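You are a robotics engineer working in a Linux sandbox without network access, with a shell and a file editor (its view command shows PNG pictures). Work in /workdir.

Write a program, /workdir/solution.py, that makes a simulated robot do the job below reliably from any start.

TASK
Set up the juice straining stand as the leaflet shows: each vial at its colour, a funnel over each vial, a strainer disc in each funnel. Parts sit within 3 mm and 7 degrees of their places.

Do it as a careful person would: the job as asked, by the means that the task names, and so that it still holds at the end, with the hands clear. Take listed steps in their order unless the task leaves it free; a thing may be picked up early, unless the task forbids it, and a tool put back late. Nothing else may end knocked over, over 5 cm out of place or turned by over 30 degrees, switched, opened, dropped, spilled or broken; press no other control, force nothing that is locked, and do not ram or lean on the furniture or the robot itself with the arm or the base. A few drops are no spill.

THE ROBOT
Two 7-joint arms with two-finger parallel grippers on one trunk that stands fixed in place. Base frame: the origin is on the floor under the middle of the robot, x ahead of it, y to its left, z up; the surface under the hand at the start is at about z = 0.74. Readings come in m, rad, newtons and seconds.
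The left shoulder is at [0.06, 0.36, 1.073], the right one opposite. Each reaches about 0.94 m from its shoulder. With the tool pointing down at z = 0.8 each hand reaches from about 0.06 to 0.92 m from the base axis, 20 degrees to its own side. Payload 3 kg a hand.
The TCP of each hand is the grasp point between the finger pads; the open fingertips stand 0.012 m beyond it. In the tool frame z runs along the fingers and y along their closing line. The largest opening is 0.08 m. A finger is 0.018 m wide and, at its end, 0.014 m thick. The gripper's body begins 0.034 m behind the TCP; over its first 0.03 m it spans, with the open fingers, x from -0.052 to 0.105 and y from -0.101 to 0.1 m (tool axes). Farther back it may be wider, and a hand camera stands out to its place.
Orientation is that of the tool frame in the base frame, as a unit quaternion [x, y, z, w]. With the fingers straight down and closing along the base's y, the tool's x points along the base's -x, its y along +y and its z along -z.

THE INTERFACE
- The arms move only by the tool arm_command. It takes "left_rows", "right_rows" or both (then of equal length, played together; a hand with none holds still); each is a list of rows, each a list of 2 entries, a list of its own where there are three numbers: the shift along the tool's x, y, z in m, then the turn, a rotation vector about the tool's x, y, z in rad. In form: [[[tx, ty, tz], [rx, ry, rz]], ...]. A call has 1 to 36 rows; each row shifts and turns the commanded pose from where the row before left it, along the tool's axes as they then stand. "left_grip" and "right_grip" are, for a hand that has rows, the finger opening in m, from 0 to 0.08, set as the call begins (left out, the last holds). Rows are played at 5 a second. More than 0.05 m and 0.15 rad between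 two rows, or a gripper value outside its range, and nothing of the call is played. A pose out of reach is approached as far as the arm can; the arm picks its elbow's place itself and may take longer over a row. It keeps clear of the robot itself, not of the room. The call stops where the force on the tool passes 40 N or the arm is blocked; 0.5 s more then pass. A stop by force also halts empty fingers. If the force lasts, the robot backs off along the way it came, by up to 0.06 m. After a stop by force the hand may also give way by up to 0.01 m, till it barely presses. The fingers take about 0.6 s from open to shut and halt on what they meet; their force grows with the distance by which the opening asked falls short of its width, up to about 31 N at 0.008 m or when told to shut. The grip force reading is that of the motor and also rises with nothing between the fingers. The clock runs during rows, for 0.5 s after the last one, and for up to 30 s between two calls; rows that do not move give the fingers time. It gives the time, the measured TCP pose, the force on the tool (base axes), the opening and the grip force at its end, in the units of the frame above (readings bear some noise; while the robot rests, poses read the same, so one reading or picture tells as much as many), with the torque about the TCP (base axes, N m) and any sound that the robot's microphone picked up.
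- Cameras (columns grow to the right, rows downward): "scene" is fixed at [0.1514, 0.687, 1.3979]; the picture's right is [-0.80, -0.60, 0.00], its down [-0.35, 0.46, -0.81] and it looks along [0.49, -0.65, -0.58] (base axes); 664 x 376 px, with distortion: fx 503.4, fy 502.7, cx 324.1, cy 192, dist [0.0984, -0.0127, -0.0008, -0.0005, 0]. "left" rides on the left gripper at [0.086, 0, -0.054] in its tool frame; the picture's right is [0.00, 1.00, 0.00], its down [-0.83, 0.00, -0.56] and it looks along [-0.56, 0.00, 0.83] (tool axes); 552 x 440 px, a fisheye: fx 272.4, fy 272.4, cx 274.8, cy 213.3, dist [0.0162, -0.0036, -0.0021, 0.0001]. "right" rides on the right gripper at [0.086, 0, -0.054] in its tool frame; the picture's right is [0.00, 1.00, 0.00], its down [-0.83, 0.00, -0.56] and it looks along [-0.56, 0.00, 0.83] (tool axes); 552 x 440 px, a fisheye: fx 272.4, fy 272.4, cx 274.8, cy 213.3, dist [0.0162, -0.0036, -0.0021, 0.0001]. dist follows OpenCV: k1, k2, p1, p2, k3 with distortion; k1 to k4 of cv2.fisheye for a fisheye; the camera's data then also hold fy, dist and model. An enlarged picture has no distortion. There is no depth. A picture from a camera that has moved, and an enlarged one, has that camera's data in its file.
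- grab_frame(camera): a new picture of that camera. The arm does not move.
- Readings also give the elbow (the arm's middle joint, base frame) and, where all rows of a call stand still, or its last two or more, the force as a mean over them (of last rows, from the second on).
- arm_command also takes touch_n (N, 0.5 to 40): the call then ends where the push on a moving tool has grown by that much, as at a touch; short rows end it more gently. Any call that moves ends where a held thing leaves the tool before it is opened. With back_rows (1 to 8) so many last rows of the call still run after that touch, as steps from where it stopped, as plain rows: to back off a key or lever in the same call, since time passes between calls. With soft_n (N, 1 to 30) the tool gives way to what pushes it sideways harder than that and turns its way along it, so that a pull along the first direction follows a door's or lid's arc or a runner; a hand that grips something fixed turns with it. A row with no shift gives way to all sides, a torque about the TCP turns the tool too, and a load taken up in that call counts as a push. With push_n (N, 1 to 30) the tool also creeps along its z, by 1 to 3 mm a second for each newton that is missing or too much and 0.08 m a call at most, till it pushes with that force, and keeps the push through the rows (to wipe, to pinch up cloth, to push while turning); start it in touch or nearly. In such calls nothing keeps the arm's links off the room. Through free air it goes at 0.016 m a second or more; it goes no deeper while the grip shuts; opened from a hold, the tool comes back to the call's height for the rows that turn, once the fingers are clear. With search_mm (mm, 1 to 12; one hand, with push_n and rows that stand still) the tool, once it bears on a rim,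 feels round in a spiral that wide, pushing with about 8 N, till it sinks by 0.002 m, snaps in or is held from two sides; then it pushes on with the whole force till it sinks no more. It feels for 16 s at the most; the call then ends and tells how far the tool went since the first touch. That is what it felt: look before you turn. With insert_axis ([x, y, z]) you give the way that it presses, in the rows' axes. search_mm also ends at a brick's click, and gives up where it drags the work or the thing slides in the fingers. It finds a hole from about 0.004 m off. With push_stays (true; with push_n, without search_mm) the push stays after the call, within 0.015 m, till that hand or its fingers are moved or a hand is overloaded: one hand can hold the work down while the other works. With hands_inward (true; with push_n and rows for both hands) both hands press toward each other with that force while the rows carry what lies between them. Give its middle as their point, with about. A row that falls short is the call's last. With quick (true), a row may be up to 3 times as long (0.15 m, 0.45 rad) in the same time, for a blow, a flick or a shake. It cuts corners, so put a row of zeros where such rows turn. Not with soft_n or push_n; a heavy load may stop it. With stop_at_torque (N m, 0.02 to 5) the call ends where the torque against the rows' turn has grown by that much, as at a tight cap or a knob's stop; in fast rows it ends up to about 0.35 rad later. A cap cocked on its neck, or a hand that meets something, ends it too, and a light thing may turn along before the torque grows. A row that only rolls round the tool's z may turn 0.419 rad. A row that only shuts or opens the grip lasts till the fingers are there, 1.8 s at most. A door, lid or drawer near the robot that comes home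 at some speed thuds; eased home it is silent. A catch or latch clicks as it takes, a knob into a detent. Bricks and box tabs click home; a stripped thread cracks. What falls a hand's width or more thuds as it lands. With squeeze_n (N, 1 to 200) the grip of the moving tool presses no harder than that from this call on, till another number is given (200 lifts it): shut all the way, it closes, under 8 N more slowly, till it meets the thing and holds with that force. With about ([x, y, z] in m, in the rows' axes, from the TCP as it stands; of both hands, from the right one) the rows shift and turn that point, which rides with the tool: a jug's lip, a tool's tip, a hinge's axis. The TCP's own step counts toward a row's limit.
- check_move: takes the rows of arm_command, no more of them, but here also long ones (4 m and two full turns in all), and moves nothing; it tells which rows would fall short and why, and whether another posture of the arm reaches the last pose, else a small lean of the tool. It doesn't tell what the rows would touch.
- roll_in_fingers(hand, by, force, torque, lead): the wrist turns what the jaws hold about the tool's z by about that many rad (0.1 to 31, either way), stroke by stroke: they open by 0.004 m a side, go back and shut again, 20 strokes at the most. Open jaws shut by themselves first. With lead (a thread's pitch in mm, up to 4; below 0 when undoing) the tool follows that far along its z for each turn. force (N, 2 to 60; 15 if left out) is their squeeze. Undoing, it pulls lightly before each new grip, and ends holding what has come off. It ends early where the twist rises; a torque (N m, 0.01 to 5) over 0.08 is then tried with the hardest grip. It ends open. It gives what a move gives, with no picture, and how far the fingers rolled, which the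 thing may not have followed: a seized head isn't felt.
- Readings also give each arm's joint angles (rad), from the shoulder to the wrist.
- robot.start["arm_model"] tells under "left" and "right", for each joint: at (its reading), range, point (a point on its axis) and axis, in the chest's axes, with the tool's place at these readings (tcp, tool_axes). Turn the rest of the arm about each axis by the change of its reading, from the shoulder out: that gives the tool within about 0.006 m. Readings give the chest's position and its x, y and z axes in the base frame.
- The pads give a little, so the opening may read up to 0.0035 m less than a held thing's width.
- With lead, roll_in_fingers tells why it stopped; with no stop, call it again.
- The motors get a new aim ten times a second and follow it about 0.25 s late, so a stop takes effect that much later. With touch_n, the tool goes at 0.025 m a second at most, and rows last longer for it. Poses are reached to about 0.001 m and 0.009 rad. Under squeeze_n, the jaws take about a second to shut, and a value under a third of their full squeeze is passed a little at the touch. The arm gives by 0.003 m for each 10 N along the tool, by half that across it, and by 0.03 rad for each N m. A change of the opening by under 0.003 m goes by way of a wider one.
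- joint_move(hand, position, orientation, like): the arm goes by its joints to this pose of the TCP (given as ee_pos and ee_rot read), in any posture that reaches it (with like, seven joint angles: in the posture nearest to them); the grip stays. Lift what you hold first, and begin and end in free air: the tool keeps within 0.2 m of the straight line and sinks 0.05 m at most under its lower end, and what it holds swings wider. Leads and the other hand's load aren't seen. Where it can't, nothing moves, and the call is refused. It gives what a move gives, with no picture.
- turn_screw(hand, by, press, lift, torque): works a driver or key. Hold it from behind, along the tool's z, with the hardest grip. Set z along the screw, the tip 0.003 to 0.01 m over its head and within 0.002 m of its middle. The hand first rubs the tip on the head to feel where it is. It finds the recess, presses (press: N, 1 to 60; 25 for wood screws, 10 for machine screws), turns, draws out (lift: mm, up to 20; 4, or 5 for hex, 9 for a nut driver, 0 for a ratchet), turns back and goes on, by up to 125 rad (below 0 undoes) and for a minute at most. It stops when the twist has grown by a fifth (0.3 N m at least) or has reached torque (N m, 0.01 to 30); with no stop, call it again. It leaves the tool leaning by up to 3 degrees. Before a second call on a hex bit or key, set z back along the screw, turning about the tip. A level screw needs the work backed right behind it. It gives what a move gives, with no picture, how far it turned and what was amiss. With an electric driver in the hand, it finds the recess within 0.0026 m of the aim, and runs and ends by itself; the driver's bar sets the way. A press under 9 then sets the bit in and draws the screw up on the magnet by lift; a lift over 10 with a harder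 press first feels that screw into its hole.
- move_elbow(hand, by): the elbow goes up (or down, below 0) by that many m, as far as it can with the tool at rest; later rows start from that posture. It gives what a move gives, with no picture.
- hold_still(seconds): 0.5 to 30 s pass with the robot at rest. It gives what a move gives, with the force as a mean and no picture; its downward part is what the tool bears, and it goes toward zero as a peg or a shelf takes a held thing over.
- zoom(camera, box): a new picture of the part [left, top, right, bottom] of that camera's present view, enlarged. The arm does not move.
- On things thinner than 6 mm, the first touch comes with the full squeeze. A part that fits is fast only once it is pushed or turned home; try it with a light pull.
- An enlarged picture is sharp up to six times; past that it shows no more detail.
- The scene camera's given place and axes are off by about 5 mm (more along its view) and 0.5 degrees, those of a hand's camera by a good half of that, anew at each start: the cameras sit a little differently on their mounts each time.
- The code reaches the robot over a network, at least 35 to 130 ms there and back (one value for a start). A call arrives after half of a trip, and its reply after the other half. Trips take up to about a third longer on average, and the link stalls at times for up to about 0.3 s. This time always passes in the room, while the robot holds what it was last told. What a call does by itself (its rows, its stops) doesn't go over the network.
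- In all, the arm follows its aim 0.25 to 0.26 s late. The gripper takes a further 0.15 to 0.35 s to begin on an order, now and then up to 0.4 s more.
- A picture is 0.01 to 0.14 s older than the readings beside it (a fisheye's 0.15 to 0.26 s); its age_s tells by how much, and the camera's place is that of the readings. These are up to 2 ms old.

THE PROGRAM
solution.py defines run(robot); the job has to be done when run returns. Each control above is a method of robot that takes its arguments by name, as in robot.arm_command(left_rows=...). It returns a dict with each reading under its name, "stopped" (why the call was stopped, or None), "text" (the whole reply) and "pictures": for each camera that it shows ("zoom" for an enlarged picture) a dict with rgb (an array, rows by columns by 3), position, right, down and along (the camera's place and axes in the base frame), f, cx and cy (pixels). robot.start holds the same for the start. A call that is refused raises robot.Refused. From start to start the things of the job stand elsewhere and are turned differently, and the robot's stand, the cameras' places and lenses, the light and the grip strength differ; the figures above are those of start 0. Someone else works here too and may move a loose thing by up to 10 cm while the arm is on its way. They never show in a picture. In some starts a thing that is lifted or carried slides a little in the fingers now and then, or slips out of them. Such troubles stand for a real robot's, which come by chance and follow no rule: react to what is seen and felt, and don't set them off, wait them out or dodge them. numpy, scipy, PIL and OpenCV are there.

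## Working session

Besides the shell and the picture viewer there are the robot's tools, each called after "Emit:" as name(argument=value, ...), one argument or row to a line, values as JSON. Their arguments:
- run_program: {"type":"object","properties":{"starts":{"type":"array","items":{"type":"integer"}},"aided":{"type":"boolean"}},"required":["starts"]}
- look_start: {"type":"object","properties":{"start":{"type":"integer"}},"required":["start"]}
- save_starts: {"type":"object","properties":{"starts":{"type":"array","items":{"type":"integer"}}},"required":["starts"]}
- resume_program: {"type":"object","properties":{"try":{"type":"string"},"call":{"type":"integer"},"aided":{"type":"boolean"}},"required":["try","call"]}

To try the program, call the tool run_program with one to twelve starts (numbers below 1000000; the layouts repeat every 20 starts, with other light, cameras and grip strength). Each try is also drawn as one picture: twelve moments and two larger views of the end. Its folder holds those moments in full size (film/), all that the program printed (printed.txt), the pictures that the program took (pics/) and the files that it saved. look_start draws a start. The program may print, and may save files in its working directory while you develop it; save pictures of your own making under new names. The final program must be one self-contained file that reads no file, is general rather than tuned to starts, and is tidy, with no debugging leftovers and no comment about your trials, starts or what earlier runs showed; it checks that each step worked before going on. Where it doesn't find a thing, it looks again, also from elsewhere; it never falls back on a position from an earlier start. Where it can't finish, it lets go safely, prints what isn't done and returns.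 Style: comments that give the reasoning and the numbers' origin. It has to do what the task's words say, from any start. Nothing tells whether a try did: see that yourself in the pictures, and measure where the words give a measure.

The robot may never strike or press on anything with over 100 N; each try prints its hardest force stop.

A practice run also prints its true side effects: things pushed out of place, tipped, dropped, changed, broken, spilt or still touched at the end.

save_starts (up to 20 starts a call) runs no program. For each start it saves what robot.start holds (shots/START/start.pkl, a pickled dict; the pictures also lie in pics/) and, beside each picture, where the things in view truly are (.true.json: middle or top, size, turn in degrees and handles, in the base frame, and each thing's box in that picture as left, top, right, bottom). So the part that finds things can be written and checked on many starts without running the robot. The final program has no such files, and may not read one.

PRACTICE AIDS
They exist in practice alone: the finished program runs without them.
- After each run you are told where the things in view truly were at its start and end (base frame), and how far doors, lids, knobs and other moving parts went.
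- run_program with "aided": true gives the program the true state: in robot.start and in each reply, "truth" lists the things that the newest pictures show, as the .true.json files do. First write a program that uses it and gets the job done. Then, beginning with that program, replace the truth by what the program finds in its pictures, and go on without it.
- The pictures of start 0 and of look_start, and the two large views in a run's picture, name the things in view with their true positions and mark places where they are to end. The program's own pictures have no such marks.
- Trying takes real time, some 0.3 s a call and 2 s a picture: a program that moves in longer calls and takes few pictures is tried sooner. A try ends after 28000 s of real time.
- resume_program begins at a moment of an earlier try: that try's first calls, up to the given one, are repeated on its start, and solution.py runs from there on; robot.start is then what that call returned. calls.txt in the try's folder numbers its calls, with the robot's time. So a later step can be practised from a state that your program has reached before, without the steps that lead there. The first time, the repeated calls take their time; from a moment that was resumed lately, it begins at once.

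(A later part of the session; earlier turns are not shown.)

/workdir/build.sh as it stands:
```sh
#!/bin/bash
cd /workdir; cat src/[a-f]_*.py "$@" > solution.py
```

```bash
cd /workdir && cat src/f_job.py
```

```text
# ---------------------------------------------------------------------------------------------
# The job

# The first views, as x and y from the base's middle, yaw and tilt; y and yaw are mirrored for
# the right hand. At 0.21 m over the table the hand passes over all parts, and this close to
# the base it stays in front of the leaflet.
SURVEY = ((0, 0.16, -70, 10), (-0.06, 0.04, 0, 20), (-0.06, 0.36, 0, 25), (0.04, 0.38, 0, 0),
          (0.03, 0.25, 70, 10))
LOOKOUT = TABLE + 0.21
SLACK = 0.002  # of the 3 mm that a plan keeps free, measuring again may use up so much


class Job:
    def __init__(self, robot):
        self.robot, self.bench = robot, Bench()
        self.arms = [Arm(robot, 'left'), Arm(robot, 'right')]
        self.arm = None  # the arm at work; the other one rests
        self.hold = None  # how it holds a part, while it does
        self.scene = None  # where the last part was handled
        self.failed = []  # tool poses at which a pick failed
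        self.refuted = []  # guesses that a close look has ruled out

    def room(self):
        return Room(self.bench, self.bench.things, SLACK)

    # Getting about with an empty hand

    def travel(self, arm, target):
        """Goes there over everything that may stand on the table; False if there is no way."""
        room, hand = self.room(), hand_solid(arm.width)
        routed = room.gap(hand, target) >= ROOMY and room.route(
            arm, arm.joints, arm.tool, target, hand, floor=TABLE + 0.14)
        if routed:
            self.use(arm)
            if arm.can_follow(routed[0]):
                arm.follow(routed[0])
                return True
        return False

    def park(self):
        arm = self.arm
        if arm:
            rest = arm.rest(self.bench.wall)
            # Near the shoulder or at full stretch the hand cannot rise straight up to its rest.
            if not self.travel(arm, rest) and not (self.travel(arm, shifted(rest, -0.24 * UP))
                                                   and self.travel(arm, rest)):
                raise Trouble(f'the {arm.name} arm finds no way to its rest')
            self.tidy_posture()
        self.arm = None

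    def use(self, arm):
        if arm is not self.arm:
            self.park()
            self.arm = arm

    def tidy_posture(self):
        """The elbow drifts from move to move, and would in time reach the wall or a joint's stop."""
        arm = self.arm
        if arm and arm.better_posture() is not None:
            clear = pose(arm.tool[:3, :3], (*arm.tool[:2, 3], LOOKOUT + 0.01))
            if arm.tool[2, 3] > LOOKOUT or self.travel(arm, clear):
                if (joints := arm.better_posture()) is not None:
                    arm.take_posture(joints)

    # Looking

    def survey(self):
        """Finds the base, takes views all round it and sets the cameras right on its outline."""
        bench = self.bench
        views = [View(self.robot.start['pictures'][arm.name], arm.mount, arm.width)
                 for arm in self.arms]
        lookouts = [(arm, x) for x in (0.45, 0.65) for arm in self.arms]
        while not (base := find_base(views, (0.25, -0.4), (0.95, 0.4))):  # all within reach
            if not lookouts:
                raise Trouble('the base is not to be seen')
            arm, x = lookouts.pop(0)
            arm.follow(glide(arm.tool, pose(tool_turn(0, 15), (x, 0.2 * arm.side, 1.06)), 0.04))
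            views.append(arm.look())
        bench.base, (x, y, _) = base, base.middle
        left, right = self.arms
        right.follow(glide(right.tool, right.rest(bench.wall), 0.04), OPEN)
        for arm in (left, right):
            self.use(arm)
            for dx, dy, yaw, tilt in SURVEY:
                target = pose(tool_turn(arm.side * yaw, tilt),
                              (max(x + dx, 0.4), y + arm.side * dy, LOOKOUT))
                arm.follow(glide(arm.tool, target, 0.04), OPEN)
                views.append(arm.look())
            fit(base, STANDING, [view for view in views if view.mount is arm.mount],
                reaches=(8, 6, 4, 3, 2, 2), mount=arm.mount)
        bench.read_labels(views)
        return views

    def look_at(self, spot, count, heading=0.0):
        """Up to so many views of the spot: along the heading, against it, then from the sides."""
        views = []
        self.tidy_posture()
        for bearing in np.degrees(heading) + np.array([0, 180, 90, -90, 45, -45]):
            # From 0.24 m up the fingertips stay over all parts; 0.14 m aside shows their flanks.
            eye = spot + turn(np.radians(bearing) * UP) @ (-0.14, 0, 0.24)
            arms = sorted(self.arms, key=lambda arm: arm is not self.arm)
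            # A hand that cannot face the spot has it in view with the camera straight down.
            for arm, (veer, tilt) in product(arms, ((0, 4), (50, 15), (-50, 15), (100, 34),
                                                    (-100, 34))):
                rotation = tool_turn(bearing + veer, tilt)
                target = pose(rotation, eye - rotation @ CAMERA[:3, 3])
                if np.isfinite(strain(arm, target)) and self.travel(arm, target):
                    views.append(arm.look())
                    break
            if len(views) == count:
                break
        return views

    def examine(self, guess):
        """Looks at a guess from close by and from several sides; takes in what it finds there."""
        bench = self.bench
        views = self.look_at(guess.middle, 3, np.arctan2(guess.axis[1], guess.axis[0]))
        part, score = bench.identify(guess, views) if len(views) > 1 else (guess, 0)
        if score > FOUND:
            part.settle()
            bench.admit(part, views)
        if part not in bench.parts:
            self.refuted.append(guess)
        return views

    def find_parts(self, views):
        """Takes in what plainly stands upright, then examines the best guesses for the rest."""
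        bench = self.bench
        bench.find_upright(views)
        for on_table in (True, False):
            # What fell is more likely near where it was handled: 0.1 m weighs like 0.02 of match.
            ranked = sorted(bench.suspects(views, on_table), key=lambda pair: -pair[1] + (
                0 if self.scene is None else 0.2 * np.linalg.norm(pair[0].middle - self.scene)))
            refuted = len(self.refuted)
            for guess, score in ranked:
                new = all(np.linalg.norm(guess.middle - other.middle) > 0.025
                          for other in self.refuted + bench.parts)
                if (new and score > THERE and guess.shape in bench.lacking()
                        and len(self.refuted) < refuted + 3):
                    views += self.examine(guess)

    def take_stock(self, views):
        """Looks where the last part was handled and, while things are lacking, ever more widely."""
        bench, self.refuted = self.bench, []
        tour = [bench.base.middle + (dx, dy, 0) for dy in (-0.38, 0, 0.38) for dx in (-0.06, 0.16)]
        first = [] if self.scene is None else [np.r_[self.scene[:2], TABLE + 0.02]]
        tour.sort(key=lambda place: sum(np.linalg.norm(place - spot) for spot in first))
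        for places, count in ((first, 3), (tour[:2], 2), (tour[2:], 2)):
            for place in places:
                views += self.look_at(place, count)
            if views:
                bench.find_fixtures(views)
                bench.review(views, 0.4)
                self.find_parts(views)
                if bench.complete():
                    return

    def inspect(self):
        """Looks along the whole stand and checks that every part is still in its place."""
        bench = self.bench
        views = [view for y in (-0.09, 0.09)
                 for view in self.look_at(apply(bench.base.at, np.array([0, y, 0.04])), 1)]
        bench.refit(bench.base, views)
        gone = bench.review(views, 0.4)
        if gone:
            self.scene = gone[0].middle
            raise Trouble(f'a {gone[0].shape.name} is not where it was')

    # Handling one part

    def choose(self, tasks):
        """The best plan that the robot agrees to, or None."""
        self.tidy_posture()
        for plan in islice(plans(self.bench, self.arms, tasks, self.failed), 12):
            self.use(plan.arm)
            if plan.arm.can_follow(plan.path):
                return plan
        return None

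    def pick(self, plan):
        arm, bench, hold, part = plan.arm, self.bench, plan.hold, plan.hold.part
        self.scene, planned = part.middle, Thing(part.shape, part.at)
        arm.follow(plan.approach, hold.opening)
        gone = bench.review([arm.look()], 0.3)
        if gone or np.linalg.norm(part.middle - planned.middle) > 0.006:
            self.scene = gone[0].middle if gone else self.scene
            raise Trouble(f'a {(gone or [part])[0].shape.name} is not where it was')
        target = part.at @ np.linalg.inv(planned.at) @ plan.pick
        self.failed.append(target)  # till it has worked
        arm.follow(glide(arm.tool, shifted(target, 0.035 * UP)))
        arm.feel(target, 0.005, 6)
        if not arm.is_at(target, 0.005, 0.05):
            raise Trouble(f'the fingers met something on their way down to the {part.shape.name}')
        bench.forget(part)
        arm.grip(0)
        # The pads centre the part between them; along them it stays where it stood.
        offset = into(arm.tool, target[:3, 3]) * [1, 0, 1]
        hold.local = hold.local @ pose(position=-offset)
        self.hold = hold
        self.check_grip()
        if plan.draw.any():
            arm.follow(glide(arm.tool, shifted(arm.tool, plan.draw), 0.004))
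        self.failed.pop()

    def holding(self):
        """The pads give by up to 3.5 mm, so the opening reads that much less than the part."""
        return self.hold is not None and -0.0045 < self.arm.width - self.hold.width < 0.003

    def check_grip(self):
        if not self.holding():
            raise Trouble(f'the fingers do not hold the {self.hold.part.shape.name}')

    def way_to(self, seat):
        arm, hold, room = self.arm, self.hold, self.room()
        return hold.carry(room, arm, arm.joints, arm.tool, seat, hold.deliveries(room, seat))

    def carry(self, seat):
        path = self.way_to(seat)
        if not path:
            raise Trouble(f'there is no free way for the {self.hold.part.shape.name}')
        try:
            self.arm.follow(path)
        finally:
            self.scene = self.arm.tool[:3, 3]
        self.check_grip()

    def measure_held(self, view):
        """Where the part is in the fingers. It may have slid along the pads or swung between them."""
        hold, axes = self.hold, view.tool[:3, :3]
        play = freedom((0.004, 0.0004, 0.006), (0.015, 0.2, 0.015), axes)
        tried = []
        for slides, swings in ((((0, 0), (0, 0.008), (0, -0.008), (0, 0.016)), (0, -9, 9)),
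                               (product((-0.007, 0, 0.007), (-0.008, 0, 0.008, 0.016, 0.024)),
                                range(-36, 37, 9))):
            for (across, along), swing in product(slides, swings):
                rotation = turn([0, np.radians(swing), 0])
                slip = pose(rotation, (across, 0, along) + PAD_MIDDLE * (UP - rotation[:, 2]))
                guess = Thing(hold.part.shape, view.tool @ slip @ np.linalg.inv(hold.local))
                fit(guess, play, [view], reaches=(12, 8, 5, 3, 2, 2))
                tried.append((match(guess, [view])[0], guess))
            score, best = max(tried, key=lambda pair: pair[0])
            if score > 0.55:
                break
        if score < 0.3:
            raise Trouble(f'the {hold.part.shape.name} is not to be seen in the fingers')
        hold.part.at, hold.local = best.at, np.linalg.inv(best.at) @ view.tool

    def aim(self, seat):
        """Looks at the held part and its seat in one picture, so that the camera's errors cancel.

        Returns the tool pose, in the terms of the arm's readings, that puts the part in the seat.
        """
        arm, part, bench = self.arm, self.hold.part, self.bench
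        view = arm.look()
        self.measure_held(view)
        if bench.refit(seat.bearer, [view], [part]) is False:
            self.scene = seat.at[:3, 3]
            raise Trouble(f'the {seat.bearer.shape.name} is not where it was')
        if part.shape is BAR:
            goal = min(spins(BAR, seat.at), key=lambda at: angle_between(at, part.at))
        else:
            goal = pose(turn(turn_between(part.axis, UP)) @ part.at[:3, :3], seat.at[:3, 3])
        return goal @ np.linalg.inv(part.at) @ arm.tool

    def insert(self, seat, target):
        """Lowers the part by touch. True if it comes to rest at the seat's depth, within 2 mm."""
        arm = self.arm

        def high():
            self.check_grip()
            return arm.tool[2, 3] - target[2, 3] > 0.002

        above = shifted(target, (seat.depth + 0.004) * UP)
        arm.feel(above, 0.004, 4)
        if not arm.is_at(above, 0.004, 0.05):
            return False
        arm.settle(above)
        # The arm stops 0.25 s late; rows of 1.5 mm keep that to 2 mm, or some 6 N. A part that
        # rubs on the wall of its hole needs the firmer push; one on the rim needs the search.
        for force in (3, 6):
            if high():
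                arm.feel(shifted(target, -0.004 * UP), 0.0015, force)
        if high() and seat.depth and seat.shape is not BAR:
            arm.command([STILL] * 5, push_n=6, search_mm=3, insert_axis=(-arm.tool[2, :3]).tolist())
        return not high() and arm.tool[2, 3] > target[2, 3] - 0.002 and arm.is_at(target, 0.006, 0.1)

    def centre(self, seat):
        """Each seat leaves about 1 mm of play, which would add up; this takes it out before letting go.

        The height of a seated part is known, so one picture tells its place to about 0.3 mm.
        """
        arm, part, bench = self.arm, self.hold.part, self.bench
        view = arm.look()
        bench.refit(bench.base, [view])
        bench.refit(seat.bearer, [view])
        if bench.refit(part, [view]):
            # Half way between the middle of what bears it and the base's own hole below.
            y = min((*VIAL_HOLES, *PILLAR_HOLES),
                    key=lambda hole: abs(hole - into(bench.base.at, part.middle)[1]))
            goal = (seat.at[:3, 3] + apply(bench.base.at, np.array([0, y, 0]))) / 2
            offset = np.clip(goal - part.at[:3, 3], -0.0025, 0.0025)
            arm.settle(shifted(arm.tool, (*offset[:2], 0.0007)))  # just off its seat, to slide freely

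    def place(self, seat):
        arm, hold, bench = self.arm, self.hold, self.bench
        self.carry(seat)
        for _ in range(5):
            target = self.aim(seat)
            hover = shifted(target, (seat.depth + HOVER) * UP)
            roomy = self.room().gap(hand_solid(hold.opening), target) > TIGHT
            if not roomy or not arm.is_at(hover, 0.02, 0.1):  # the part has slipped by much
                self.carry(seat)
            elif self.insert(seat, target):
                break
            else:
                arm.follow(glide(arm.tool, shifted(arm.tool, (hover - arm.tool)[2, 3] * UP), 0.008))
        else:
            raise Trouble(f'the {hold.part.shape.name} does not go into its place')
        part = hold.part
        part.at = target @ np.linalg.inv(hold.local)
        part.at = pose(turn(turn_between(part.axis, UP)) @ part.at[:3, :3], seat.at[:3, 3])
        bench.parts.append(part)
        bench.note_seat(part)
        if part.bearer:
            self.centre(seat)
        self.let_go()
        view = arm.look()
        bench.refit(seat.bearer, [view])
        if bench.refit(part, [view]) is False or not seat.holds(part):
            bench.forget(part)
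            raise Trouble(f'the {part.shape.name} did not stay in its place')

    def let_go(self):
        """Opens the fingers a little and draws the hand straight up."""
        arm = self.arm
        if self.hold:
            arm.grip(min(OPEN, max(arm.width, self.hold.width) + 2 * FINGER_GAP))
        self.hold = None
        if arm.tool[2, 3] < LOOKOUT - 0.02:
            arm.follow(glide(arm.tool, shifted(arm.tool, 0.045 * UP), 0.012))

    def move(self, tasks):
        """Carries out one of the tasks. False if there is no plan for any."""
        plan = self.choose(tasks) if tasks else None
        if plan:
            self.pick(plan)
            self.place(plan.seat)
        return plan is not None

    # The order of work

    def clear_the_way(self, step):
        """Moves aside a part of a later step that the stand would hem in; False if there is none."""
        bench = self.bench
        for shape in STEPS[STEPS.index(step) + 1:]:
            for part in bench.loose(shape):
                if bench.base.distance(part.cloud).min() < 0.11 and not part.vetted:
                    part.vetted, later = True, bench.as_built_up_to(part)
                    plan = next(plans(later, self.arms, [(part, later.seats(shape)[0])], tries=30),
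                                None)
                    if (not plan or plan.gap < 0.006) and self.move(
                            [(part, seat) for seat in bench.spare_seats(part)]):
                        return True
        return False

    def advance(self, step):
        """Puts one part of this step in its place, or moves one to where that will be possible."""
        bench = self.bench
        loose, seats = bench.loose(step), bench.free(bench.seats(step))
        if step in (FUNNEL, DISC):
            seats = seats[:1]  # from left to right, so the right hand has room beside each
        lying = [part for part in loose if part.lean > LYING]
        # Lying parts need a slanted hand at the stand, so they go first, while there is room.
        for parts in (lying, loose):
            if self.move([(part, seat) for part, seat in product(parts, seats)
                          if bench.suits(part, seat)]):
                return
        if not any(self.move([(part, seat) for seat in bench.spare_seats(part)]) for part in loose):
            raise Trouble(f'there is no way to get a {step.name} to its place')

    def free_hand(self):
        """Sets down what the hand still holds, if need be right where it is, and lets go."""
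        arm, hold = self.arm, self.hold
        arm.read(self.robot.hold_still(seconds=1))  # what fell comes to rest meanwhile
        if self.holding():
            hold.part.at = arm.tool @ np.linalg.inv(hold.local)
            seat = next(filter(self.way_to, self.bench.spare_seats(hold.part)), None)
            if seat and not hold.stuck:
                hold.stuck = True  # should this fail as well, there is no third try
                self.place(seat)
                return
        if hold and arm.width > 0.003:
            arm.feel(pose(arm.tool[:3, :3], (*arm.tool[:2, 3], TABLE + 0.012)), 0.003, 3)
        self.let_go()

    def undone(self):
        return [shape for shape in STEPS if len(self.bench.placed(shape)) < NEEDED[shape]]

    def work(self):
        bench = self.bench
        views, unsure, setbacks = self.survey(), True, 0
        for _ in range(80):  # 18 parts, and ample room for second tries
            try:
                if unsure:
                    self.free_hand()
                    self.take_stock(views if self.scene is None else [])
                    unsure = False
                if not self.undone():
                    self.inspect()
                    return
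                step = self.undone()[0]
                if not bench.loose(step):
                    raise Trouble(f'a {step.name} is not to be found')
                if not self.clear_the_way(step):
                    self.advance(step)
                setbacks = 0
            except (Trouble, self.robot.Refused) as trouble:
                unsure, setbacks = True, setbacks + 1
                if setbacks == 6:  # in a row, with no part moved between them
                    raise
                print(f'Taking stock: {trouble}.')

    def finish(self):
        if self.hold:
            self.hold.stuck = True
            self.free_hand()
        self.park()


def run(robot):
    job = Job(robot)
    for stage in (job.work, job.finish):
        try:
            stage()
        except (Trouble, robot.Refused) as trouble:
            print(f'Stopped: {trouble}.')
    for shape in job.undone():
        print(f'Not done: {NEEDED[shape] - len(job.bench.placed(shape))} x {shape.name}.')
    if not job.undone():
        print('The stand is set up.')
```

```bash
cd /workdir && cat src/dev_on.py src/dev_drop.py && cat devlib.py && cat t17.py cases.py t21.py t6.py; ls; ls runs 2>/dev/null | tail -30
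```

```text
import pickle as _pk, time as _time, sys as _sys, builtins as _bi
np.set_printoptions(precision=4, suppress=True, linewidth=220)
_LOG = []; _T = [0]; _JOB = []; _M = [None]; _F = open('dbg.txt', 'w'); _T0 = _time.time()
def P(*x, loud=False):
    _bi.print(f'{_T[0]:6.1f}', *x, file=_F, flush=True)
    if loud: _bi.print(f'{_T[0]:.0f}', *x, flush=True)
def print(*x): P(*[str(a)[:150] for a in x], loud=True); _save()
def _yt(T): return f'{np.degrees(np.arctan2(-T[0,1],T[1,1])):.0f}/{np.degrees(np.arctan2(T[2,0],-T[2,2])):.0f}'
def _mm(v): return '(' + ' '.join(f'{x*1e3:.1f}' for x in v) + ')'
def _th(t): return f'{t.shape.name} {t.middle.round(3)} lean {np.degrees(t.lean):.0f} hd {np.degrees(np.arctan2(t.axis[1],t.axis[0])):.0f}'
def _save(): _pk.dump([dict(e, mount=e['mount'].error) for e in _LOG], open('log.pkl', 'wb'))
def _wrap(cls, name):
    def deco(f):
        old = getattr(cls, name); setattr(cls, name, lambda *a, **k: f(old, *a, **k)); return f
    return deco
@_wrap(Arm, 'read')
def _(old, self, reply): old(self, reply); _T[0] = reply['time_s']; self.reply = reply
@_wrap(Job, '__init__')
def _(old, self, robot): old(self, robot); _JOB.append(self)
@_wrap(View, '__init__')
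def _(old, self, picture, mount, opening):
    old(self, picture, mount, opening); self.n = len(_LOG); j = _JOB[0]
    _LOG.append(dict(pic=dict(picture), opening=opening, mount=mount, t=_T[0], hues=list(j.bench.label_hues), arm=j.arm and j.arm.name,
        arms=[(a.name, a.tool.copy(), a.joints.copy()) for a in j.arms],
        things=[(t.shape.name, t.at.copy(), t.hue, t.bearer is not None) for t in j.bench.things], held=[(j.hold.part.shape.name, j.hold.local.copy())] if j.hold else []))
_match = match
def match(*a, **k): _M[0] = _match(*a, **k); return _M[0]
@_wrap(Bench, 'refit')
def _(old, self, thing, views, *a, **k):
    m = thing.middle; r = old(self, thing, views, *a, **k)
    if thing in self.things and (r is False or _M[0][0] < .5 and r or np.linalg.norm(thing.middle - m) > .002):
        P('refit', _th(thing), _mm(thing.middle - m), f'sc {_M[0][0]:.2f} sh {_M[0][1]:.2f}', r, [v.n for v in views][-6:], 'placed' if thing.bearer else '')
    return r
@_wrap(Bench, 'admit')
def _(old, self, part, views):
    old(self, part, views); P('admit', _th(part), part in self.parts, '' if part.hue is None else f'hue {np.degrees(part.hue):.0f}', 'placed' if part.bearer else '')
@_wrap(Bench, 'suspects')
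def _(old, self, views, *a):
    t = _time.time(); r = old(self, views, *a)
    if self.lacking(): P('suspects', a, f'{_time.time()-t:.0f}s views', [v.n for v in views], *[f'\n         {_th(g)} {s:.2f}' for g, s in r])
    return r
@_wrap(Bench, 'identify')
def _(old, self, guess, views):
    t = _time.time(); r = old(self, guess, views); P('identify', _th(guess), '->', _th(r[0]), f'{r[1]:.2f}', [v.n for v in views], f'{_time.time()-t:.0f}s', loud=True); return r
@_wrap(Job, 'find_parts')
def _(old, self, views):
    old(self, views); b = self.bench
    P('found; lack', [s.name for s in b.lacking()], 'base', b.base.middle, 'rack', bool(b.rack), 'leaflet', bool(b.leaflet), f'real {_time.time()-_T0:.0f}'); _save()
@_wrap(Job, 'choose')
def _(old, self, tasks):
    t = _time.time(); plan = old(self, tasks)
    if plan: P('plan', _th(plan.hold.part), plan.arm.name, f'gap {plan.gap*1e3:.0f} {_yt(plan.pick)}>{_yt(plan.path[-1])} to', plan.seat.at[:3, 3].round(3), 'draw', _mm(plan.draw), f'{_time.time()-t:.0f}s')
    else: P('no plan for', [_th(p) for p in {p for p, _ in tasks}], f'{_time.time()-t:.0f}s')
    return plan
@_wrap(Arm, 'can_follow')
def _(old, self, path):
    r = old(self, path)
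    if not r: P('  refused', self.name, path[-1][:3, 3].round(3), _yt(path[-1]))
    return r
@_wrap(Arm, 'feel')
def _(old, self, target, step, force):
    r = old(self, target, step, force)
    P('  feel', force, _mm(self.tool[:3, 3] - target[:3, 3]), f'{angle_between(self.tool,target)*1e3:.0f}mr F', r[self.name + '_wrist_force'], 'w', self.width, (r['stopped'] or '')[:30]); return r
@_wrap(Arm, 'command')
def _(old, self, rows, grip=None, **k):
    r = old(self, rows, grip, **k)
    if 'search_mm' in k: P('  spiral', (r['stopped'] or '')[:200], loud=False)
    elif r['stopped'] and 'touch_n' not in k: P('  STOP', self.name, self.tool[:3, 3].round(3), r['stopped'][:200], self.joints, r[self.name + '_elbow'], 'F', r[self.name + '_wrist_force'])
    if 'sound' in r and r['sound']: P('  sound', r['sound'])
    return r
@_wrap(Job, 'measure_held')
def _(old, self, view):
    local = self.hold.local; old(self, view); d = np.linalg.inv(self.hold.local) @ local
    P('  held', f'view {view.n} sc {_match(self.hold.part,[view])[0]:.2f} slip', _mm(d[:3, 3]), np.degrees(Rotation.from_matrix(d[:3, :3]).as_rotvec()).round(1), 'w', self.arm.width)
@_wrap(Job, 'place')
def _(old, self, seat):
    part = self.hold.part; old(self, seat); P('placed', part.shape.name, _mm(part.at[:3, 3] - seat.at[:3, 3]), 'view', len(_LOG) - 1)
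@_wrap(Job, 'centre')
def _(old, self, seat):
    t = self.arm.tool; old(self, seat); b = self.bench; part = self.hold.part
    P('  centre', f'sc {_M[0][0]:.2f} sh {_M[0][1]:.2f} part-seat', _mm((part.at - seat.at)[:3, 3]), 'in base', _mm(into(b.base.at, part.at[:3, 3])), 'moved', _mm((self.arm.tool - t)[:3, 3]), 'base', b.base.middle)
_run = run
def run(robot):
    try: _run(robot)
    finally: P('end', f'real {_time.time()-_T0:.0f}', loud=True); _save()


# practice only: opens the fingers during a carry, to exercise the recovery
_RNG = []
@_wrap(Job, 'carry')
def _(old, self, seat):
    if not _RNG: _RNG.append(np.random.default_rng(int(abs(self.bench.base.middle[0]) * 1e7) % 100000))
    rng = _RNG[0]; part = self.hold.part; self.drops = getattr(self, 'drops', 0)
    if self.drops < 5 and rng.random() < {VIAL: .3, PILLAR: .4, BAR: .5, FUNNEL: .3, DISC: .25}[part.shape] and (path := self.way_to(seat)):
        self.drops += 1; k = int(rng.uniform(.15, .95) * len(path)); arm = self.arm
        arm.follow(path[:k + 1]); P('DROP', part.shape.name, 'at', (arm.tool @ np.linalg.inv(self.hold.local))[:3, 3].round(3), loud=True)
        arm.command(rows_along(arm.tool, path[k + 1:k + 4]) + [STILL], min(.08, arm.width + .008)); arm.grip(0)
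        self.scene = arm.tool[:3, 3]; self.check_grip()
    old(self, seat)
import pickle,glob,time,sys,os
from solution import *
from truth import truth
from montage import montage
np.set_printoptions(precision=3,suppress=True,linewidth=200)
def survey_log(s):
    f=sorted(glob.glob(f'/workdir/runs/*_start{s}/log.pkl'),key=lambda f:(os.path.getsize(f)>2e7,f))[0]
    log=pickle.load(open(f,'rb')); m={'left':Mount(),'right':Mount()}
    return [View(p,m[h],0.08) for h,p in log],m
def draw(v,things,k=2):
    im=cv2.resize(np.clip(v.rgb[...,::-1]*(150/np.percentile(v.rgb,80)),0,255).astype(np.uint8),None,fx=k,fy=k,interpolation=cv2.INTER_CUBIC)
    for t in things:
        p,_,_=v.visible_outline(t,things)
        c={'vial':(0,255,0),'pillar':(255,255,0),'funnel':(0,0,255),'disc':(255,0,255)}.get(t.shape.name,(0,255,255))
        for x,y in (v.project(p)+.5)*k-.5: cv2.circle(im,(int(round(x)),int(round(y))),0 if k<3 else 1,c,-1)
    return im
NAME={'pillar':'pillar','bridge bar':'bar','filter funnel':'funnel','strainer disc':'disc'}
def true_things(s):
    return [(NAME.get(t['name'],'vial'),np.array(t['centre']),t) for t in truth(s%20)]
SH={x.name:x for x in (BASE,RACK,LEAFLET,BAR,VIAL,PILLAR,FUNNEL,DISC)}
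def load_bench(s):
    L,hues,m=pickle.load(open(f'/tmp/bench{s%20}.pkl','rb')); B=Bench(); B.label_hues=hues
    for n,at,hue in L:
        t=Thing(SH[n],at); t.hue=hue
        if n in('base','rack','leaflet'): setattr(B,n,t)
        else: B.parts.append(t)
    return B,m
def crop(v,things,P,half=.05,size=240):
    c=v.project(np.array(P,float)); h=int(v.focus*half/np.linalg.norm(P-v.eye)); k=max(1,round(size/2/h))
    im=draw(v,things,k); im=cv2.copyMakeBorder(im,h*k,h*k,h*k,h*k,0); x,y=(np.clip(c,0,[551,439])*k).astype(int)
    return cv2.resize(im[y:y+2*h*k,x:x+2*h*k],(size,size),interpolation=cv2.INTER_AREA)
def run_log(d):
    """views of a full run (new format), with the entries"""
    log=pickle.load(open(f'/workdir/runs/{d}/log.pkl','rb')); V=[]
    for i,e in enumerate(log):
        m=Mount(); m.error=e['mount']
        v=View(e['pic'],m,e['opening']); v.n=i; v.e=e; V.append(v)
    return V
def things_of(e):
    T=[]
    for n,at,hue,placed in e['things']:
        t=Thing(SH[n],at); t.hue=hue; t.placed=placed; T.append(t)
    return T
def raw_log(d): return pickle.load(open(f'/workdir/runs/{d}/log.pkl','rb'))
def bench_of(e):
    B=Bench(); B.label_hues=e['hues']
    for t in things_of(e):
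        if t.shape.name in('base','rack','leaflet'): setattr(B,t.shape.name,t)
        else: B.parts.append(t)
    for sh in STEPS:
        for p in B.of(sh):
            if p.placed: B.note_seat(p)
    return B
def arms_of(e,s):
    class R: start=pickle.load(open(f'/workdir/shots/{s%20}/start.pkl','rb'))
    A=[]
    for n,T,q in e['arms']:
        a=Arm(R,n); a.tool,a.joints=T,q; A.append(a)
    return A
def yt(T): return f'{np.degrees(np.arctan2(-T[0,1],T[1,1])):.0f}/{np.degrees(np.arctan2(T[2,0],-T[2,2])):.0f}'
def th(t): return f'{t.shape.name} {t.middle.round(3)} lean {np.degrees(t.lean):.0f} hd {np.degrees(np.arctan2(t.axis[1],t.axis[0])):.0f}'
def view_of(e):
    m=Mount(); m.error=e['mount']; return View(e['pic'],m,e['opening'])
def topdown(B,extra=(),k=1500,c=None,half=.3):
    c=B.base.middle if c is None else c; n=int(2*half*k); im=np.full((n,n,3),255,np.uint8)
    for t in list(B.things)+list(extra):
        P=t.cloud if hasattr(t,'cloud') else t; col={'vial':(0,160,0),'pillar':(160,160,0),'funnel':(0,0,255),'disc':(255,0,255)}.get(t.shape.name if hasattr(t,'cloud') else '',(120,120,120) if hasattr(t,'cloud') else (255,0,0))
        for x,y,z in P: cv2.circle(im,(int((half-(y-c[1]))*k),int((half-(x-c[0]))*k)),1,col,-1)
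    return im
from devlib import *
import solution as S, collections
def why(B,A,tasks,tries=120,show=1):
    C=collections.Counter(); w=Plan.works; r=Room.route; ad=Room.admits; wo=Plan.way_out; ca=Hold.carry; st={}
    def admits(self,arm,j,p):
        x=ad(self,arm,j,p)
        if x is None: st['adm']='ik' if not arm.foresee(j,p) else 'limb'
        return x
    def route(self,*a,**k):
        st['adm']='geo'; x=r(self,*a,**k)
        if not x: st.setdefault('f',[]).append(('carry ' if len(a)>5 else 'approach ')+st['adm'])
        return x
    def works(self,room):
        st.clear(); x=w(self,room)
        C['ok' if x else 'down' if self.gap<=TIGHT else 'way_out' if self.draw is None else self.arm.name+' '+str(sorted(set(st.get('f',['adm '+st.get('adm','')]))))]+=1
        return x
    Plan.works,Room.route,Room.admits=works,route,admits
    t=time.time(); P=list(islice(plans(B,A,tasks,tries=tries),show))
    Plan.works,Room.route,Room.admits=w,r,ad
    print('  ',dict(C),f'{time.time()-t:.0f}s',[f'{p.arm.name} {yt(p.pick)}>{yt(p.path[-1])} gap {p.gap*1e3:.0f} {p.seat.at[:3,3]}' for p in P])
    return P
if __name__=='__main__':
  ims=[]
  for s,sh in ((53,BAR),(41,VIAL),(46,FUNNEL),(49,PILLAR),(43,VIAL),(54,VIAL),(38,VIAL)):
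    e=raw_log(f'013_start{s}')[-1]; B=bench_of(e); A=arms_of(e,s); ims.append(topdown(B,k=700))
    for p in B.loose(sh):
        print(s,th(p),'base',B.base.middle,[a.tool[:3,3] for a in A])
        why(B,A,[(p,x) for x in B.free(B.seats(sh)) if B.suits(p,x)]); why(B,A,[(p,x) for x in B.spare_seats(p)])
  montage([i[...,::-1] for i in ims],'view/a.png',4,420)
from devlib import *
CASES=[('013_start38',13,VIAL,(.627,.03,.775)),('013_start38',24,VIAL,(.525,.21,.783)),('013_start38',40,VIAL,(.589,.049,.792)),
('013_start41',22,VIAL,(.519,.106,.754)),('013_start41',33,VIAL,(.457,.242,.754)),('013_start42',40,PILLAR,(.467,.107,.761)),
('013_start43',16,VIAL,(.618,.031,.792)),('013_start43',31,VIAL,(.681,-.023,.754)),('013_start43',46,VIAL,(.613,.138,.775)),
('013_start46',40,PILLAR,(.502,.069,.786)),('013_start46',63,FUNNEL,(.608,-.149,.757)),('013_start49',40,PILLAR,(.506,.142,.751)),
('013_start54',13,VIAL,(.524,.22,.792)),('013_start54',20,VIAL,(.507,.087,.775)),('013_start54',48,VIAL,(.633,.314,.754))]
from cases import *
# brightness of vial ends, and saturation
for d,i,sh,P in CASES:
    if sh is not VIAL: continue
    L=raw_log(d); idx=range(i+3,i+6) if (d,i) not in (('013_start38',40),('013_start54',20)) else range(40,43) if i==40 else range(26,29)
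    V=[view_of(L[k]) for k in idx]; B=bench_of(L[i+3]); t=None
    for e in L[i+6:i+8]:
        for x in things_of(e):
            if x.shape is VIAL and np.linalg.norm(x.middle-P)<.006: t=x
    if t is None:
        t=Thing(VIAL).put(turn(turn_between(UP,np.array([0,-.96,.276]) if i==20 else UP)),np.array(P)); fit(t,LOOSE,V,B.things)
    o=''
    for z,n in ((.062,t.axis),(0,-t.axis)):
        r=[]
        for v in V:
            face=apply(t.at,np.vstack([circle(z*UP,rr,.002)[:,:3] for rr in (.003,.006,.009)])); c=unit(v.eye-face.mean(0))@n
            if c>.25:
                rim=apply(t.at,np.linspace(.016,.046,12)[:,None]*UP); 
                body=t.cloud[((t.cloud-t.middle-np.outer((t.cloud-t.middle)@t.axis,t.axis))@(v.eye-t.middle)>0)&(np.abs((t.cloud-t.middle)@t.axis)<.02)]
                f=np.median(v.at(v.smooth,v.project(face)).max(1))/np.median(v.at(v.smooth,v.project(body)).max(1)); r.append(f'{f:.2f}@{c:.1f}')
        o+=f' nz {n[2]:.1f} {r}'
    c=tint(apply(t.at,np.linspace(.016,.05,12)[:,None]*UP),V,B.things)
    print(d[-2:],i,o,f'sat {abs(c):.2f} hue {np.degrees(np.angle(c)):.0f}')
for s in (38,41,42,43,46,49,53,54):
    L=raw_log(f'013_start{s}'); V=[view_of(e) for e in L[2:12]]; B=bench_of(L[15])
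    print(s,'table',[f'{abs(tint(B.base.middle+np.array([[.08,y,-.021] for y in np.arange(-.1,.1,.01)]),W,B.things)):.2f}' for W in (V[:5],V[5:])],[f'{abs(tint(apply(t.at,np.linspace(.016,.05,12)[:,None]*UP),best_views(t,V,B.things),B.things)):.2f}/{np.degrees(t.hue):.0f}' for t in B.of(VIAL)])
from devlib import *
for s in map(int,sys.argv[1:]):
    V,m=survey_log(s); t0=time.time(); B=Bench()
    S=Search(V[:2],[]); r=S.best(S.plates(BASE,.761,(.25,-.4),(.95,.4),np.arange(-44,45,2)),STANDING)
    if not r or r[0][1]<.42:
        S=Search(V[:4],[]); r=S.best(S.plates(BASE,.761,(.25,-.4),(.95,.4),np.arange(-44,45,2)),STANDING); print('more views')
    B.base,sc=r[0]
    for h in('left','right'): fit(B.base,STANDING,[v for v in V if v.mount is m[h]],(),(8,6,4,3,2,2),m[h])
    B.read_labels(V); B.find_fixtures(V); t1=time.time()
    SC={}; best=Search.best
    def wrap(self,*a,**k):
        r=best(self,*a,**k)
        for t,x in r: SC[t]=x
        return r
    Search.best=wrap
    B.find_upright(V); T=true_things(s); t2=time.time()
    o=f'base {sc:.2f} rack {B.rack and match(B.rack,V)[0]:.2f} leaf {match(B.leaflet,V)[0] if B.leaflet else 0:.2f} min {min(SC.get(p,1) for p in B.parts):.2f} rej {sorted([(round(float(x),2),t.shape.name) for t,x in SC.items() if t not in B.parts])[::-1][:3]}'
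    for shape in B.lacking():
        S=Search(V,B.things)
        for t,x in S.best(B.guesses(S,shape,30,(0,)+(shape.leans if shape is not BAR else ())),LOOSE,4):
            o+=f' | {shape.name} {t.middle} {np.degrees(t.lean):.0f} {x:.2f}'
            if x>FOUND: t.settle(); B.admit(t,V)
    Search.best=best
    for p in B.parts:
        mid=p.middle-(0,0,.006) if p.shape is BAR else p.middle
        d,nm,t=min(((np.linalg.norm(c-mid),nm,t) for nm,c,t in T),key=lambda x:x[0])
        if p.lean>.1 or d>.002 and d<.02: o+=f' ;{p.shape.name} d {d*1e3:.1f} true {t["tilt"] if d<.02 else "?"}'
    miss=[nm for nm,c,t in T if min(np.linalg.norm(c-p.middle) for p in B.parts)>.008]
    print(s,'lack',[x.name for x in B.lacking()],miss,f't {t1-t0:.0f}+{t2-t1:.0f}+{time.time()-t2:.0f}',o,flush=True)
    pickle.dump(([(t.shape.name,t.at,t.hue) for t in B.things],B.label_hues,m),open(f'/tmp/bench{s%20}.pkl','wb'))
build.sh
cases.py
devlib.py
g1.py
g2.py
g3.py
geo.py
montage.py
pics
runs
shots
solution.py
src
src_v1
start0
t1.py
t10.py
t11.py
t12.py
t13.py
t14.py
t15.py
t16.py
t17.py
t18.py
t19.py
t2.py
t20.py
t21.py
t3.py
t4.py
t5.py
t6.py
t7.py
t8.py
t9.py
truth.py
view
x5.pkl
009_start21
010_start22
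010_start23
010_start24
010_start25
010_start26
010_start27
010_start28
010_start29
010_start30
010_start31
010_start32
010_start33
011_start24
011_start25
011_start27
012_start34
012_start35
012_start36
012_start37
012_start39
012_start40
013_start38
013_start41
013_start42
013_start43
013_start46
013_start49
013_start53
013_start54
```

```bash
cd /workdir && export OMP_NUM_THREADS=1 OPENBLAS_NUM_THREADS=1 && ./build.sh && time python t17.py; ls runs/013_start41
```

```text
53 bar [0.771 0.161 0.752] lean 0 hd 77 base [0.659 0.049 0.761] [array([ 0.606, -0.205,  0.926]), array([ 0.501, -0.42 ,  1.2  ])]
   {} 0s []
   {} 1s []
41 vial [0.519 0.106 0.754] lean 89 hd -81 base [ 0.409 -0.     0.761] [array([0.357, 0.013, 0.925]), array([ 0.498, -0.42 ,  1.2  ])]
   {} 0s []
   {} 1s []
46 funnel [ 0.608 -0.15   0.758] lean 58 hd -106 base [0.559 0.05  0.761] [array([0.498, 0.418, 1.201]), array([ 0.558, -0.064,  0.94 ])]
   {} 0s []
   {} 0s []
49 pillar [0.506 0.141 0.751] lean 90 hd -76 base [0.608 0.05  0.761] [array([ 0.553, -0.205,  0.926]), array([ 0.5  , -0.422,  1.2  ])]
   {} 0s []
   {} 0s []
43 vial [ 0.68  -0.022  0.754] lean 89 hd -159 base [ 0.608 -0.     0.761] [array([0.609, 0.055, 0.941]), array([ 0.5  , -0.423,  1.2  ])]
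   {} 0s []
   {} 1s []
43 vial [0.613 0.138 0.775] lean 90 hd -85 base [ 0.608 -0.     0.761] [array([0.609, 0.055, 0.941]), array([ 0.5  , -0.423,  1.2  ])]
   {} 0s []
   {} 1s []
54 vial [0.613 0.246 0.771] lean 0 hd -110 base [0.509 0.101 0.761] [array([0.514, 0.048, 0.832]), array([ 0.498, -0.374,  1.202])]
   {'ok': 1} 0s ['left -135/0>-135/-0 gap 12 [0.509 0.157 0.748]']
   {'ok': 1} 3s ['left -135/0>-135/-0 gap 12 [0.649 0.16  0.74 ]']
54 vial [0.493 0.388 0.771] lean 0 hd 43 base [0.509 0.101 0.761] [array([0.514, 0.048, 0.832]), array([ 0.498, -0.374,  1.202])]
   {'ok': 1} 1s ['left -120/-0>-120/-0 gap 12 [0.509 0.213 0.748]']
   {'ok': 1} 8s ['left -120/-0>-120/-0 gap 12 [0.65 0.46 0.74]']
54 vial [0.879 0.546 0.758] lean 82 hd -98 base [0.509 0.101 0.761] [array([0.514, 0.048, 0.832]), array([ 0.498, -0.374,  1.202])]
   {} 1s []
   {} 5s []
54 vial [0.633 0.314 0.754] lean 90 hd -159 base [0.509 0.101 0.761] [array([0.514, 0.048, 0.832]), array([ 0.498, -0.374,  1.202])]
   {} 0s []
   {} 1s []
38 vial [0.633 0.025 0.775] lean 91 hd -35 base [0.609 0.05  0.761] [array([ 0.49 , -0.045,  0.925]), array([ 0.499, -0.419,  1.201])]
   {} 0s []
   {} 1s []
38 vial [0.525 0.211 0.783] lean 179 hd 83 base [0.609 0.05  0.761] [array([ 0.49 , -0.045,  0.925]), array([ 0.499, -0.419,  1.201])]
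   {} 0s []
   {} 0s []
38 vial [0.938 0.524 0.754] lean 90 hd 82 base [0.609 0.05  0.761] [array([ 0.49 , -0.045,  0.925]), array([ 0.499, -0.419,  1.201])]
   {} 0s []
   {} 2s []
calls.txt
dbg.txt
film
film.png
log.pkl
pics
printed.txt
solution.py
real	0m34.008s
user	0m30.898s
sys	0m0.697s
```

```bash
cd /workdir && for d in runs/012_* runs/013_*; do echo "== $d"; grep -B3 -A0 -E "Taking stock|Stopped" $d/dbg.txt | grep -vE "^--|feel|refit|suspects|^  +(vial|pillar|funnel|disc|bar) |found" | cut -c1-210 | head -${N:-9}; done 2>&1 | head -90
```

```text
== runs/012_start34
 457.0 placed funnel (-0.6 0.9 0.0) view 44
 459.9 plan funnel [ 0.417 -0.4    0.768] lean 0 hd 73 right gap 12 60/0>60/0 to [0.509 0.044 0.808] draw (0.0 0.0 0.0) 8s
 468.3   STOP right [ 0.423 -0.371  0.958] stopped in row 24 (right hand): the arm was blocked; the commanded pose is now the measured one
 468.3 Taking stock: the right hand did not arrive: stopped in row 24 (right hand): the arm was blocked; the commanded pose is now the measured one.
== runs/012_start35
== runs/012_start36
== runs/012_start37
 142.6 plan vial [0.585 0.342 0.771] lean 0 hd -167 left gap 12 -0/-0>0/0 to [ 0.559 -0.006  0.748] draw (0.0 0.0 0.0) 2s
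 158.8   STOP left [ 0.558 -0.006  0.834] stopped in row 26 (left hand): the held thing left the tool; the commanded pose is now the measured one
 158.8 Taking stock: the left hand did not arrive: stopped in row 26 (left hand): the held thing left the tool; the commanded pose is now the measured one.
== runs/012_start39
== runs/012_start40
== runs/013_start38
  92.8 DROP vial at [0.591 0.089 0.782]
  95.3 Taking stock: the fingers do not hold the vial.
 218.8 plan vial [0.453 0.253 0.771] lean 0 hd 95 left gap 12 45/0>45/0 to [0.609 0.162 0.748] draw (0.0 0.0 0.0) 6s
 231.8 DROP vial at [0.513 0.218 0.784]
 234.4 Taking stock: the fingers do not hold the vial.
 375.8   held view 39 sc 0.65 slip (-0.0 -0.0 -0.0) [0.  0.4 0. ] w 0.0271
 378.7 Taking stock: the vial does not go into its place.
 382.2 DROP vial at [0.615 0.047 0.812]
 384.8 Taking stock: the fingers do not hold the vial.
== runs/013_start41
 131.5 DROP vial at [0.544 0.247 0.782]
 134.1 Taking stock: the fingers do not hold the vial.
 158.4 plan vial [0.535 0.226 0.771] lean 0 hd -124 left gap 11 90/-0>105/-0 to [ 0.408 -0.112  0.748] draw (0.0 0.0 0.0) 7s
 177.5 DROP vial at [0.513 0.166 0.782]
 180.2 Taking stock: the fingers do not hold the vial.
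 271.8 plan vial [0.424 0.281 0.771] lean 0 hd -109 left gap 12 -90/0>-90/-0 to [ 0.409 -0.056  0.748] draw (0.0 0.0 0.0) 3s
 285.1 DROP vial at [0.422 0.282 0.84 ]
 287.8 Taking stock: the fingers do not hold the vial.
 397.2 plan vial [0.412 0.353 0.771] lean 0 hd -76 left gap 12 150/-10>135/-10 to [0.408 0.111 0.748] draw (0.0 0.0 0.0) 7s
== runs/013_start42
 256.3 plan vial [0.535 0.507 0.771] lean 0 hd 24 left gap 12 -45/0>-45/-0 to [0.559 0.1   0.748] draw (0.0 0.0 0.0) 8s
 271.8 DROP vial at [0.535 0.506 0.841]
 274.4 Taking stock: the fingers do not hold the vial.
 335.0 plan pillar [0.448 0.362 0.786] lean 0 hd 122 left gap 12 75/0>60/0 to [ 0.559 -0.059  0.748] draw (0.0 0.0 0.0) 9s
 352.8 DROP pillar at [0.503 0.151 0.843]
 355.5 Taking stock: the fingers do not hold the pillar.
 526.5   centre sc 0.79 sh 0.41 part-seat (1.0 0.2 0.0) in base (1.0 0.2 75.0) moved (0.0 -0.2 1.0) base [0.5586 0.0996 0.761 ]
 529.4 placed bar (0.4 0.0 0.0) view 57
 529.4 Taking stock: the left arm finds no way to its rest.
== runs/013_start43
 112.8 plan vial [0.65  0.311 0.771] lean 0 hd -150 left gap 12 -0/-0>0/0 to [ 0.609 -0.056  0.748] draw (0.0 0.0 0.0) 31s
 129.1 DROP vial at [0.62  0.042 0.827]
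 131.8 Taking stock: the fingers do not hold the vial.
 261.4 plan vial [0.781 0.298 0.771] lean 0 hd 53 left gap 12 45/0>45/0 to [ 0.609 -0.112  0.748] draw (0.0 0.0 0.0) 6s
 278.1 DROP vial at [ 0.636 -0.043  0.844]
 280.7 Taking stock: the fingers do not hold the vial.
 336.2 plan vial [0.5   0.292 0.771] lean 0 hd 82 left gap 11 105/0>135/-0 to [0.608 0.112 0.748] draw (0.0 0.0 0.0) 9s
 367.1 DROP vial at [0.501 0.294 0.862]
 370.3 Taking stock: the fingers do not hold the vial.
== runs/013_start46
 113.3 plan vial [0.639 0.423 0.771] lean 0 hd 112 left gap 12 0/-0>0/0 to [ 0.559 -0.062  0.748] draw (0.0 0.0 0.0) 24s
 131.1 DROP vial at [ 0.558 -0.063  0.805]
 133.8 Taking stock: the fingers do not hold the vial.
 199.5 plan vial [0.568 0.29  0.771] lean 0 hd -130 left gap 12 90/-0>75/0 to [0.558 0.106 0.748] draw (0.0 0.0 0.0) 6s
 213.0   STOP left [0.563 0.201 0.894] stopped in row 12 (left hand): the held thing left the tool; the commanded pose is now the measured one [ 0.339  0.216 -0.033  2.302  0.016  0.625  1.738] [0.1995, 0.3155,
 213.0 Taking stock: the left hand did not arrive: stopped in row 12 (left hand): the held thing left the tool; the commanded pose is now the measured one.
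 347.0 plan pillar [0.438 0.295 0.786] lean 0 hd 92 left gap 12 90/0>75/0 to [ 0.558 -0.108  0.748] draw (0.0 0.0 0.0) 11s
 372.2 DROP pillar at [0.497 0.104 0.842]
 374.7 Taking stock: the fingers do not hold the pillar.
== runs/013_start49
 109.1 plan vial [0.626 0.286 0.771] lean 0 hd 145 left gap 12 -0/-0>-0/0 to [0.609 0.162 0.748] draw (0.0 0.0 0.0) 21s
 123.8 DROP vial at [0.608 0.161 0.782]
 126.5 Taking stock: the fingers do not hold the vial.
 218.5 DROP vial at [ 0.605 -0.006  0.822]
 221.0 Taking stock: the fingers do not hold the vial.
 369.4 plan pillar [0.483 0.304 0.786] lean 0 hd -178 left gap 12 105/0>105/-0 to [0.608 0.208 0.748] draw (0.0 0.0 0.0) 14s
 394.3   STOP left [0.53  0.268 0.85 ] stopped in row 7 (left hand): the held thing left the tool; the commanded pose is now the measured one [ 0.857  0.264 -0.623  2.466  0.326  0.48   1.791] [0.1966, 0.2788, 
 394.3 Taking stock: the left hand did not arrive: stopped in row 7 (left hand): the held thing left the tool; the commanded pose is now the measured one.
 432.3 plan pillar [0.482 0.303 0.786] lean 0 hd -167 left gap 12 90/-0>105/-0 to [ 0.608 -0.108  0.748] draw (0.0 0.0 0.0) 15s
== runs/013_start53
 248.2 plan disc [ 0.541 -0.234  0.763] lean 0 hd -5 right gap 12 0/0>-0/0 to [ 0.518 -0.341  0.74 ] draw (0.0 0.0 0.0) 29s
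 261.9 DROP disc at [ 0.533 -0.276  0.763]
 264.5 Taking stock: the fingers do not hold the disc.
 312.9 DROP vial at [0.669 0.32  0.84 ]
 315.4 Taking stock: the fingers do not hold the vial.
 579.8 placed pillar (0.4 -0.4 0.0) view 56
 579.8 no plan for ['bar [0.77  0.161 0.752] lean 0 hd 74'] 0s
 579.8 no plan for ['bar [0.77  0.161 0.752] lean 0 hd 74'] 1s
 579.8 Taking stock: there is no way to get a bar to its place.
== runs/013_start54
  90.4 DROP vial at [0.529 0.24  0.827]
  92.9 Taking stock: the fingers do not hold the vial.
 186.6 DROP vial at [0.516 0.148 0.782]
 189.3 Taking stock: the fingers do not hold the vial.
 380.0 plan vial [0.835 0.556 0.754] lean 90 hd -98 left gap 12 -98/45>-165/-45 to [0.508 0.156 0.748] draw (0.0 0.0 2.0) 5s
 395.3 Taking stock: the fingers met something on their way down to the vial.
```

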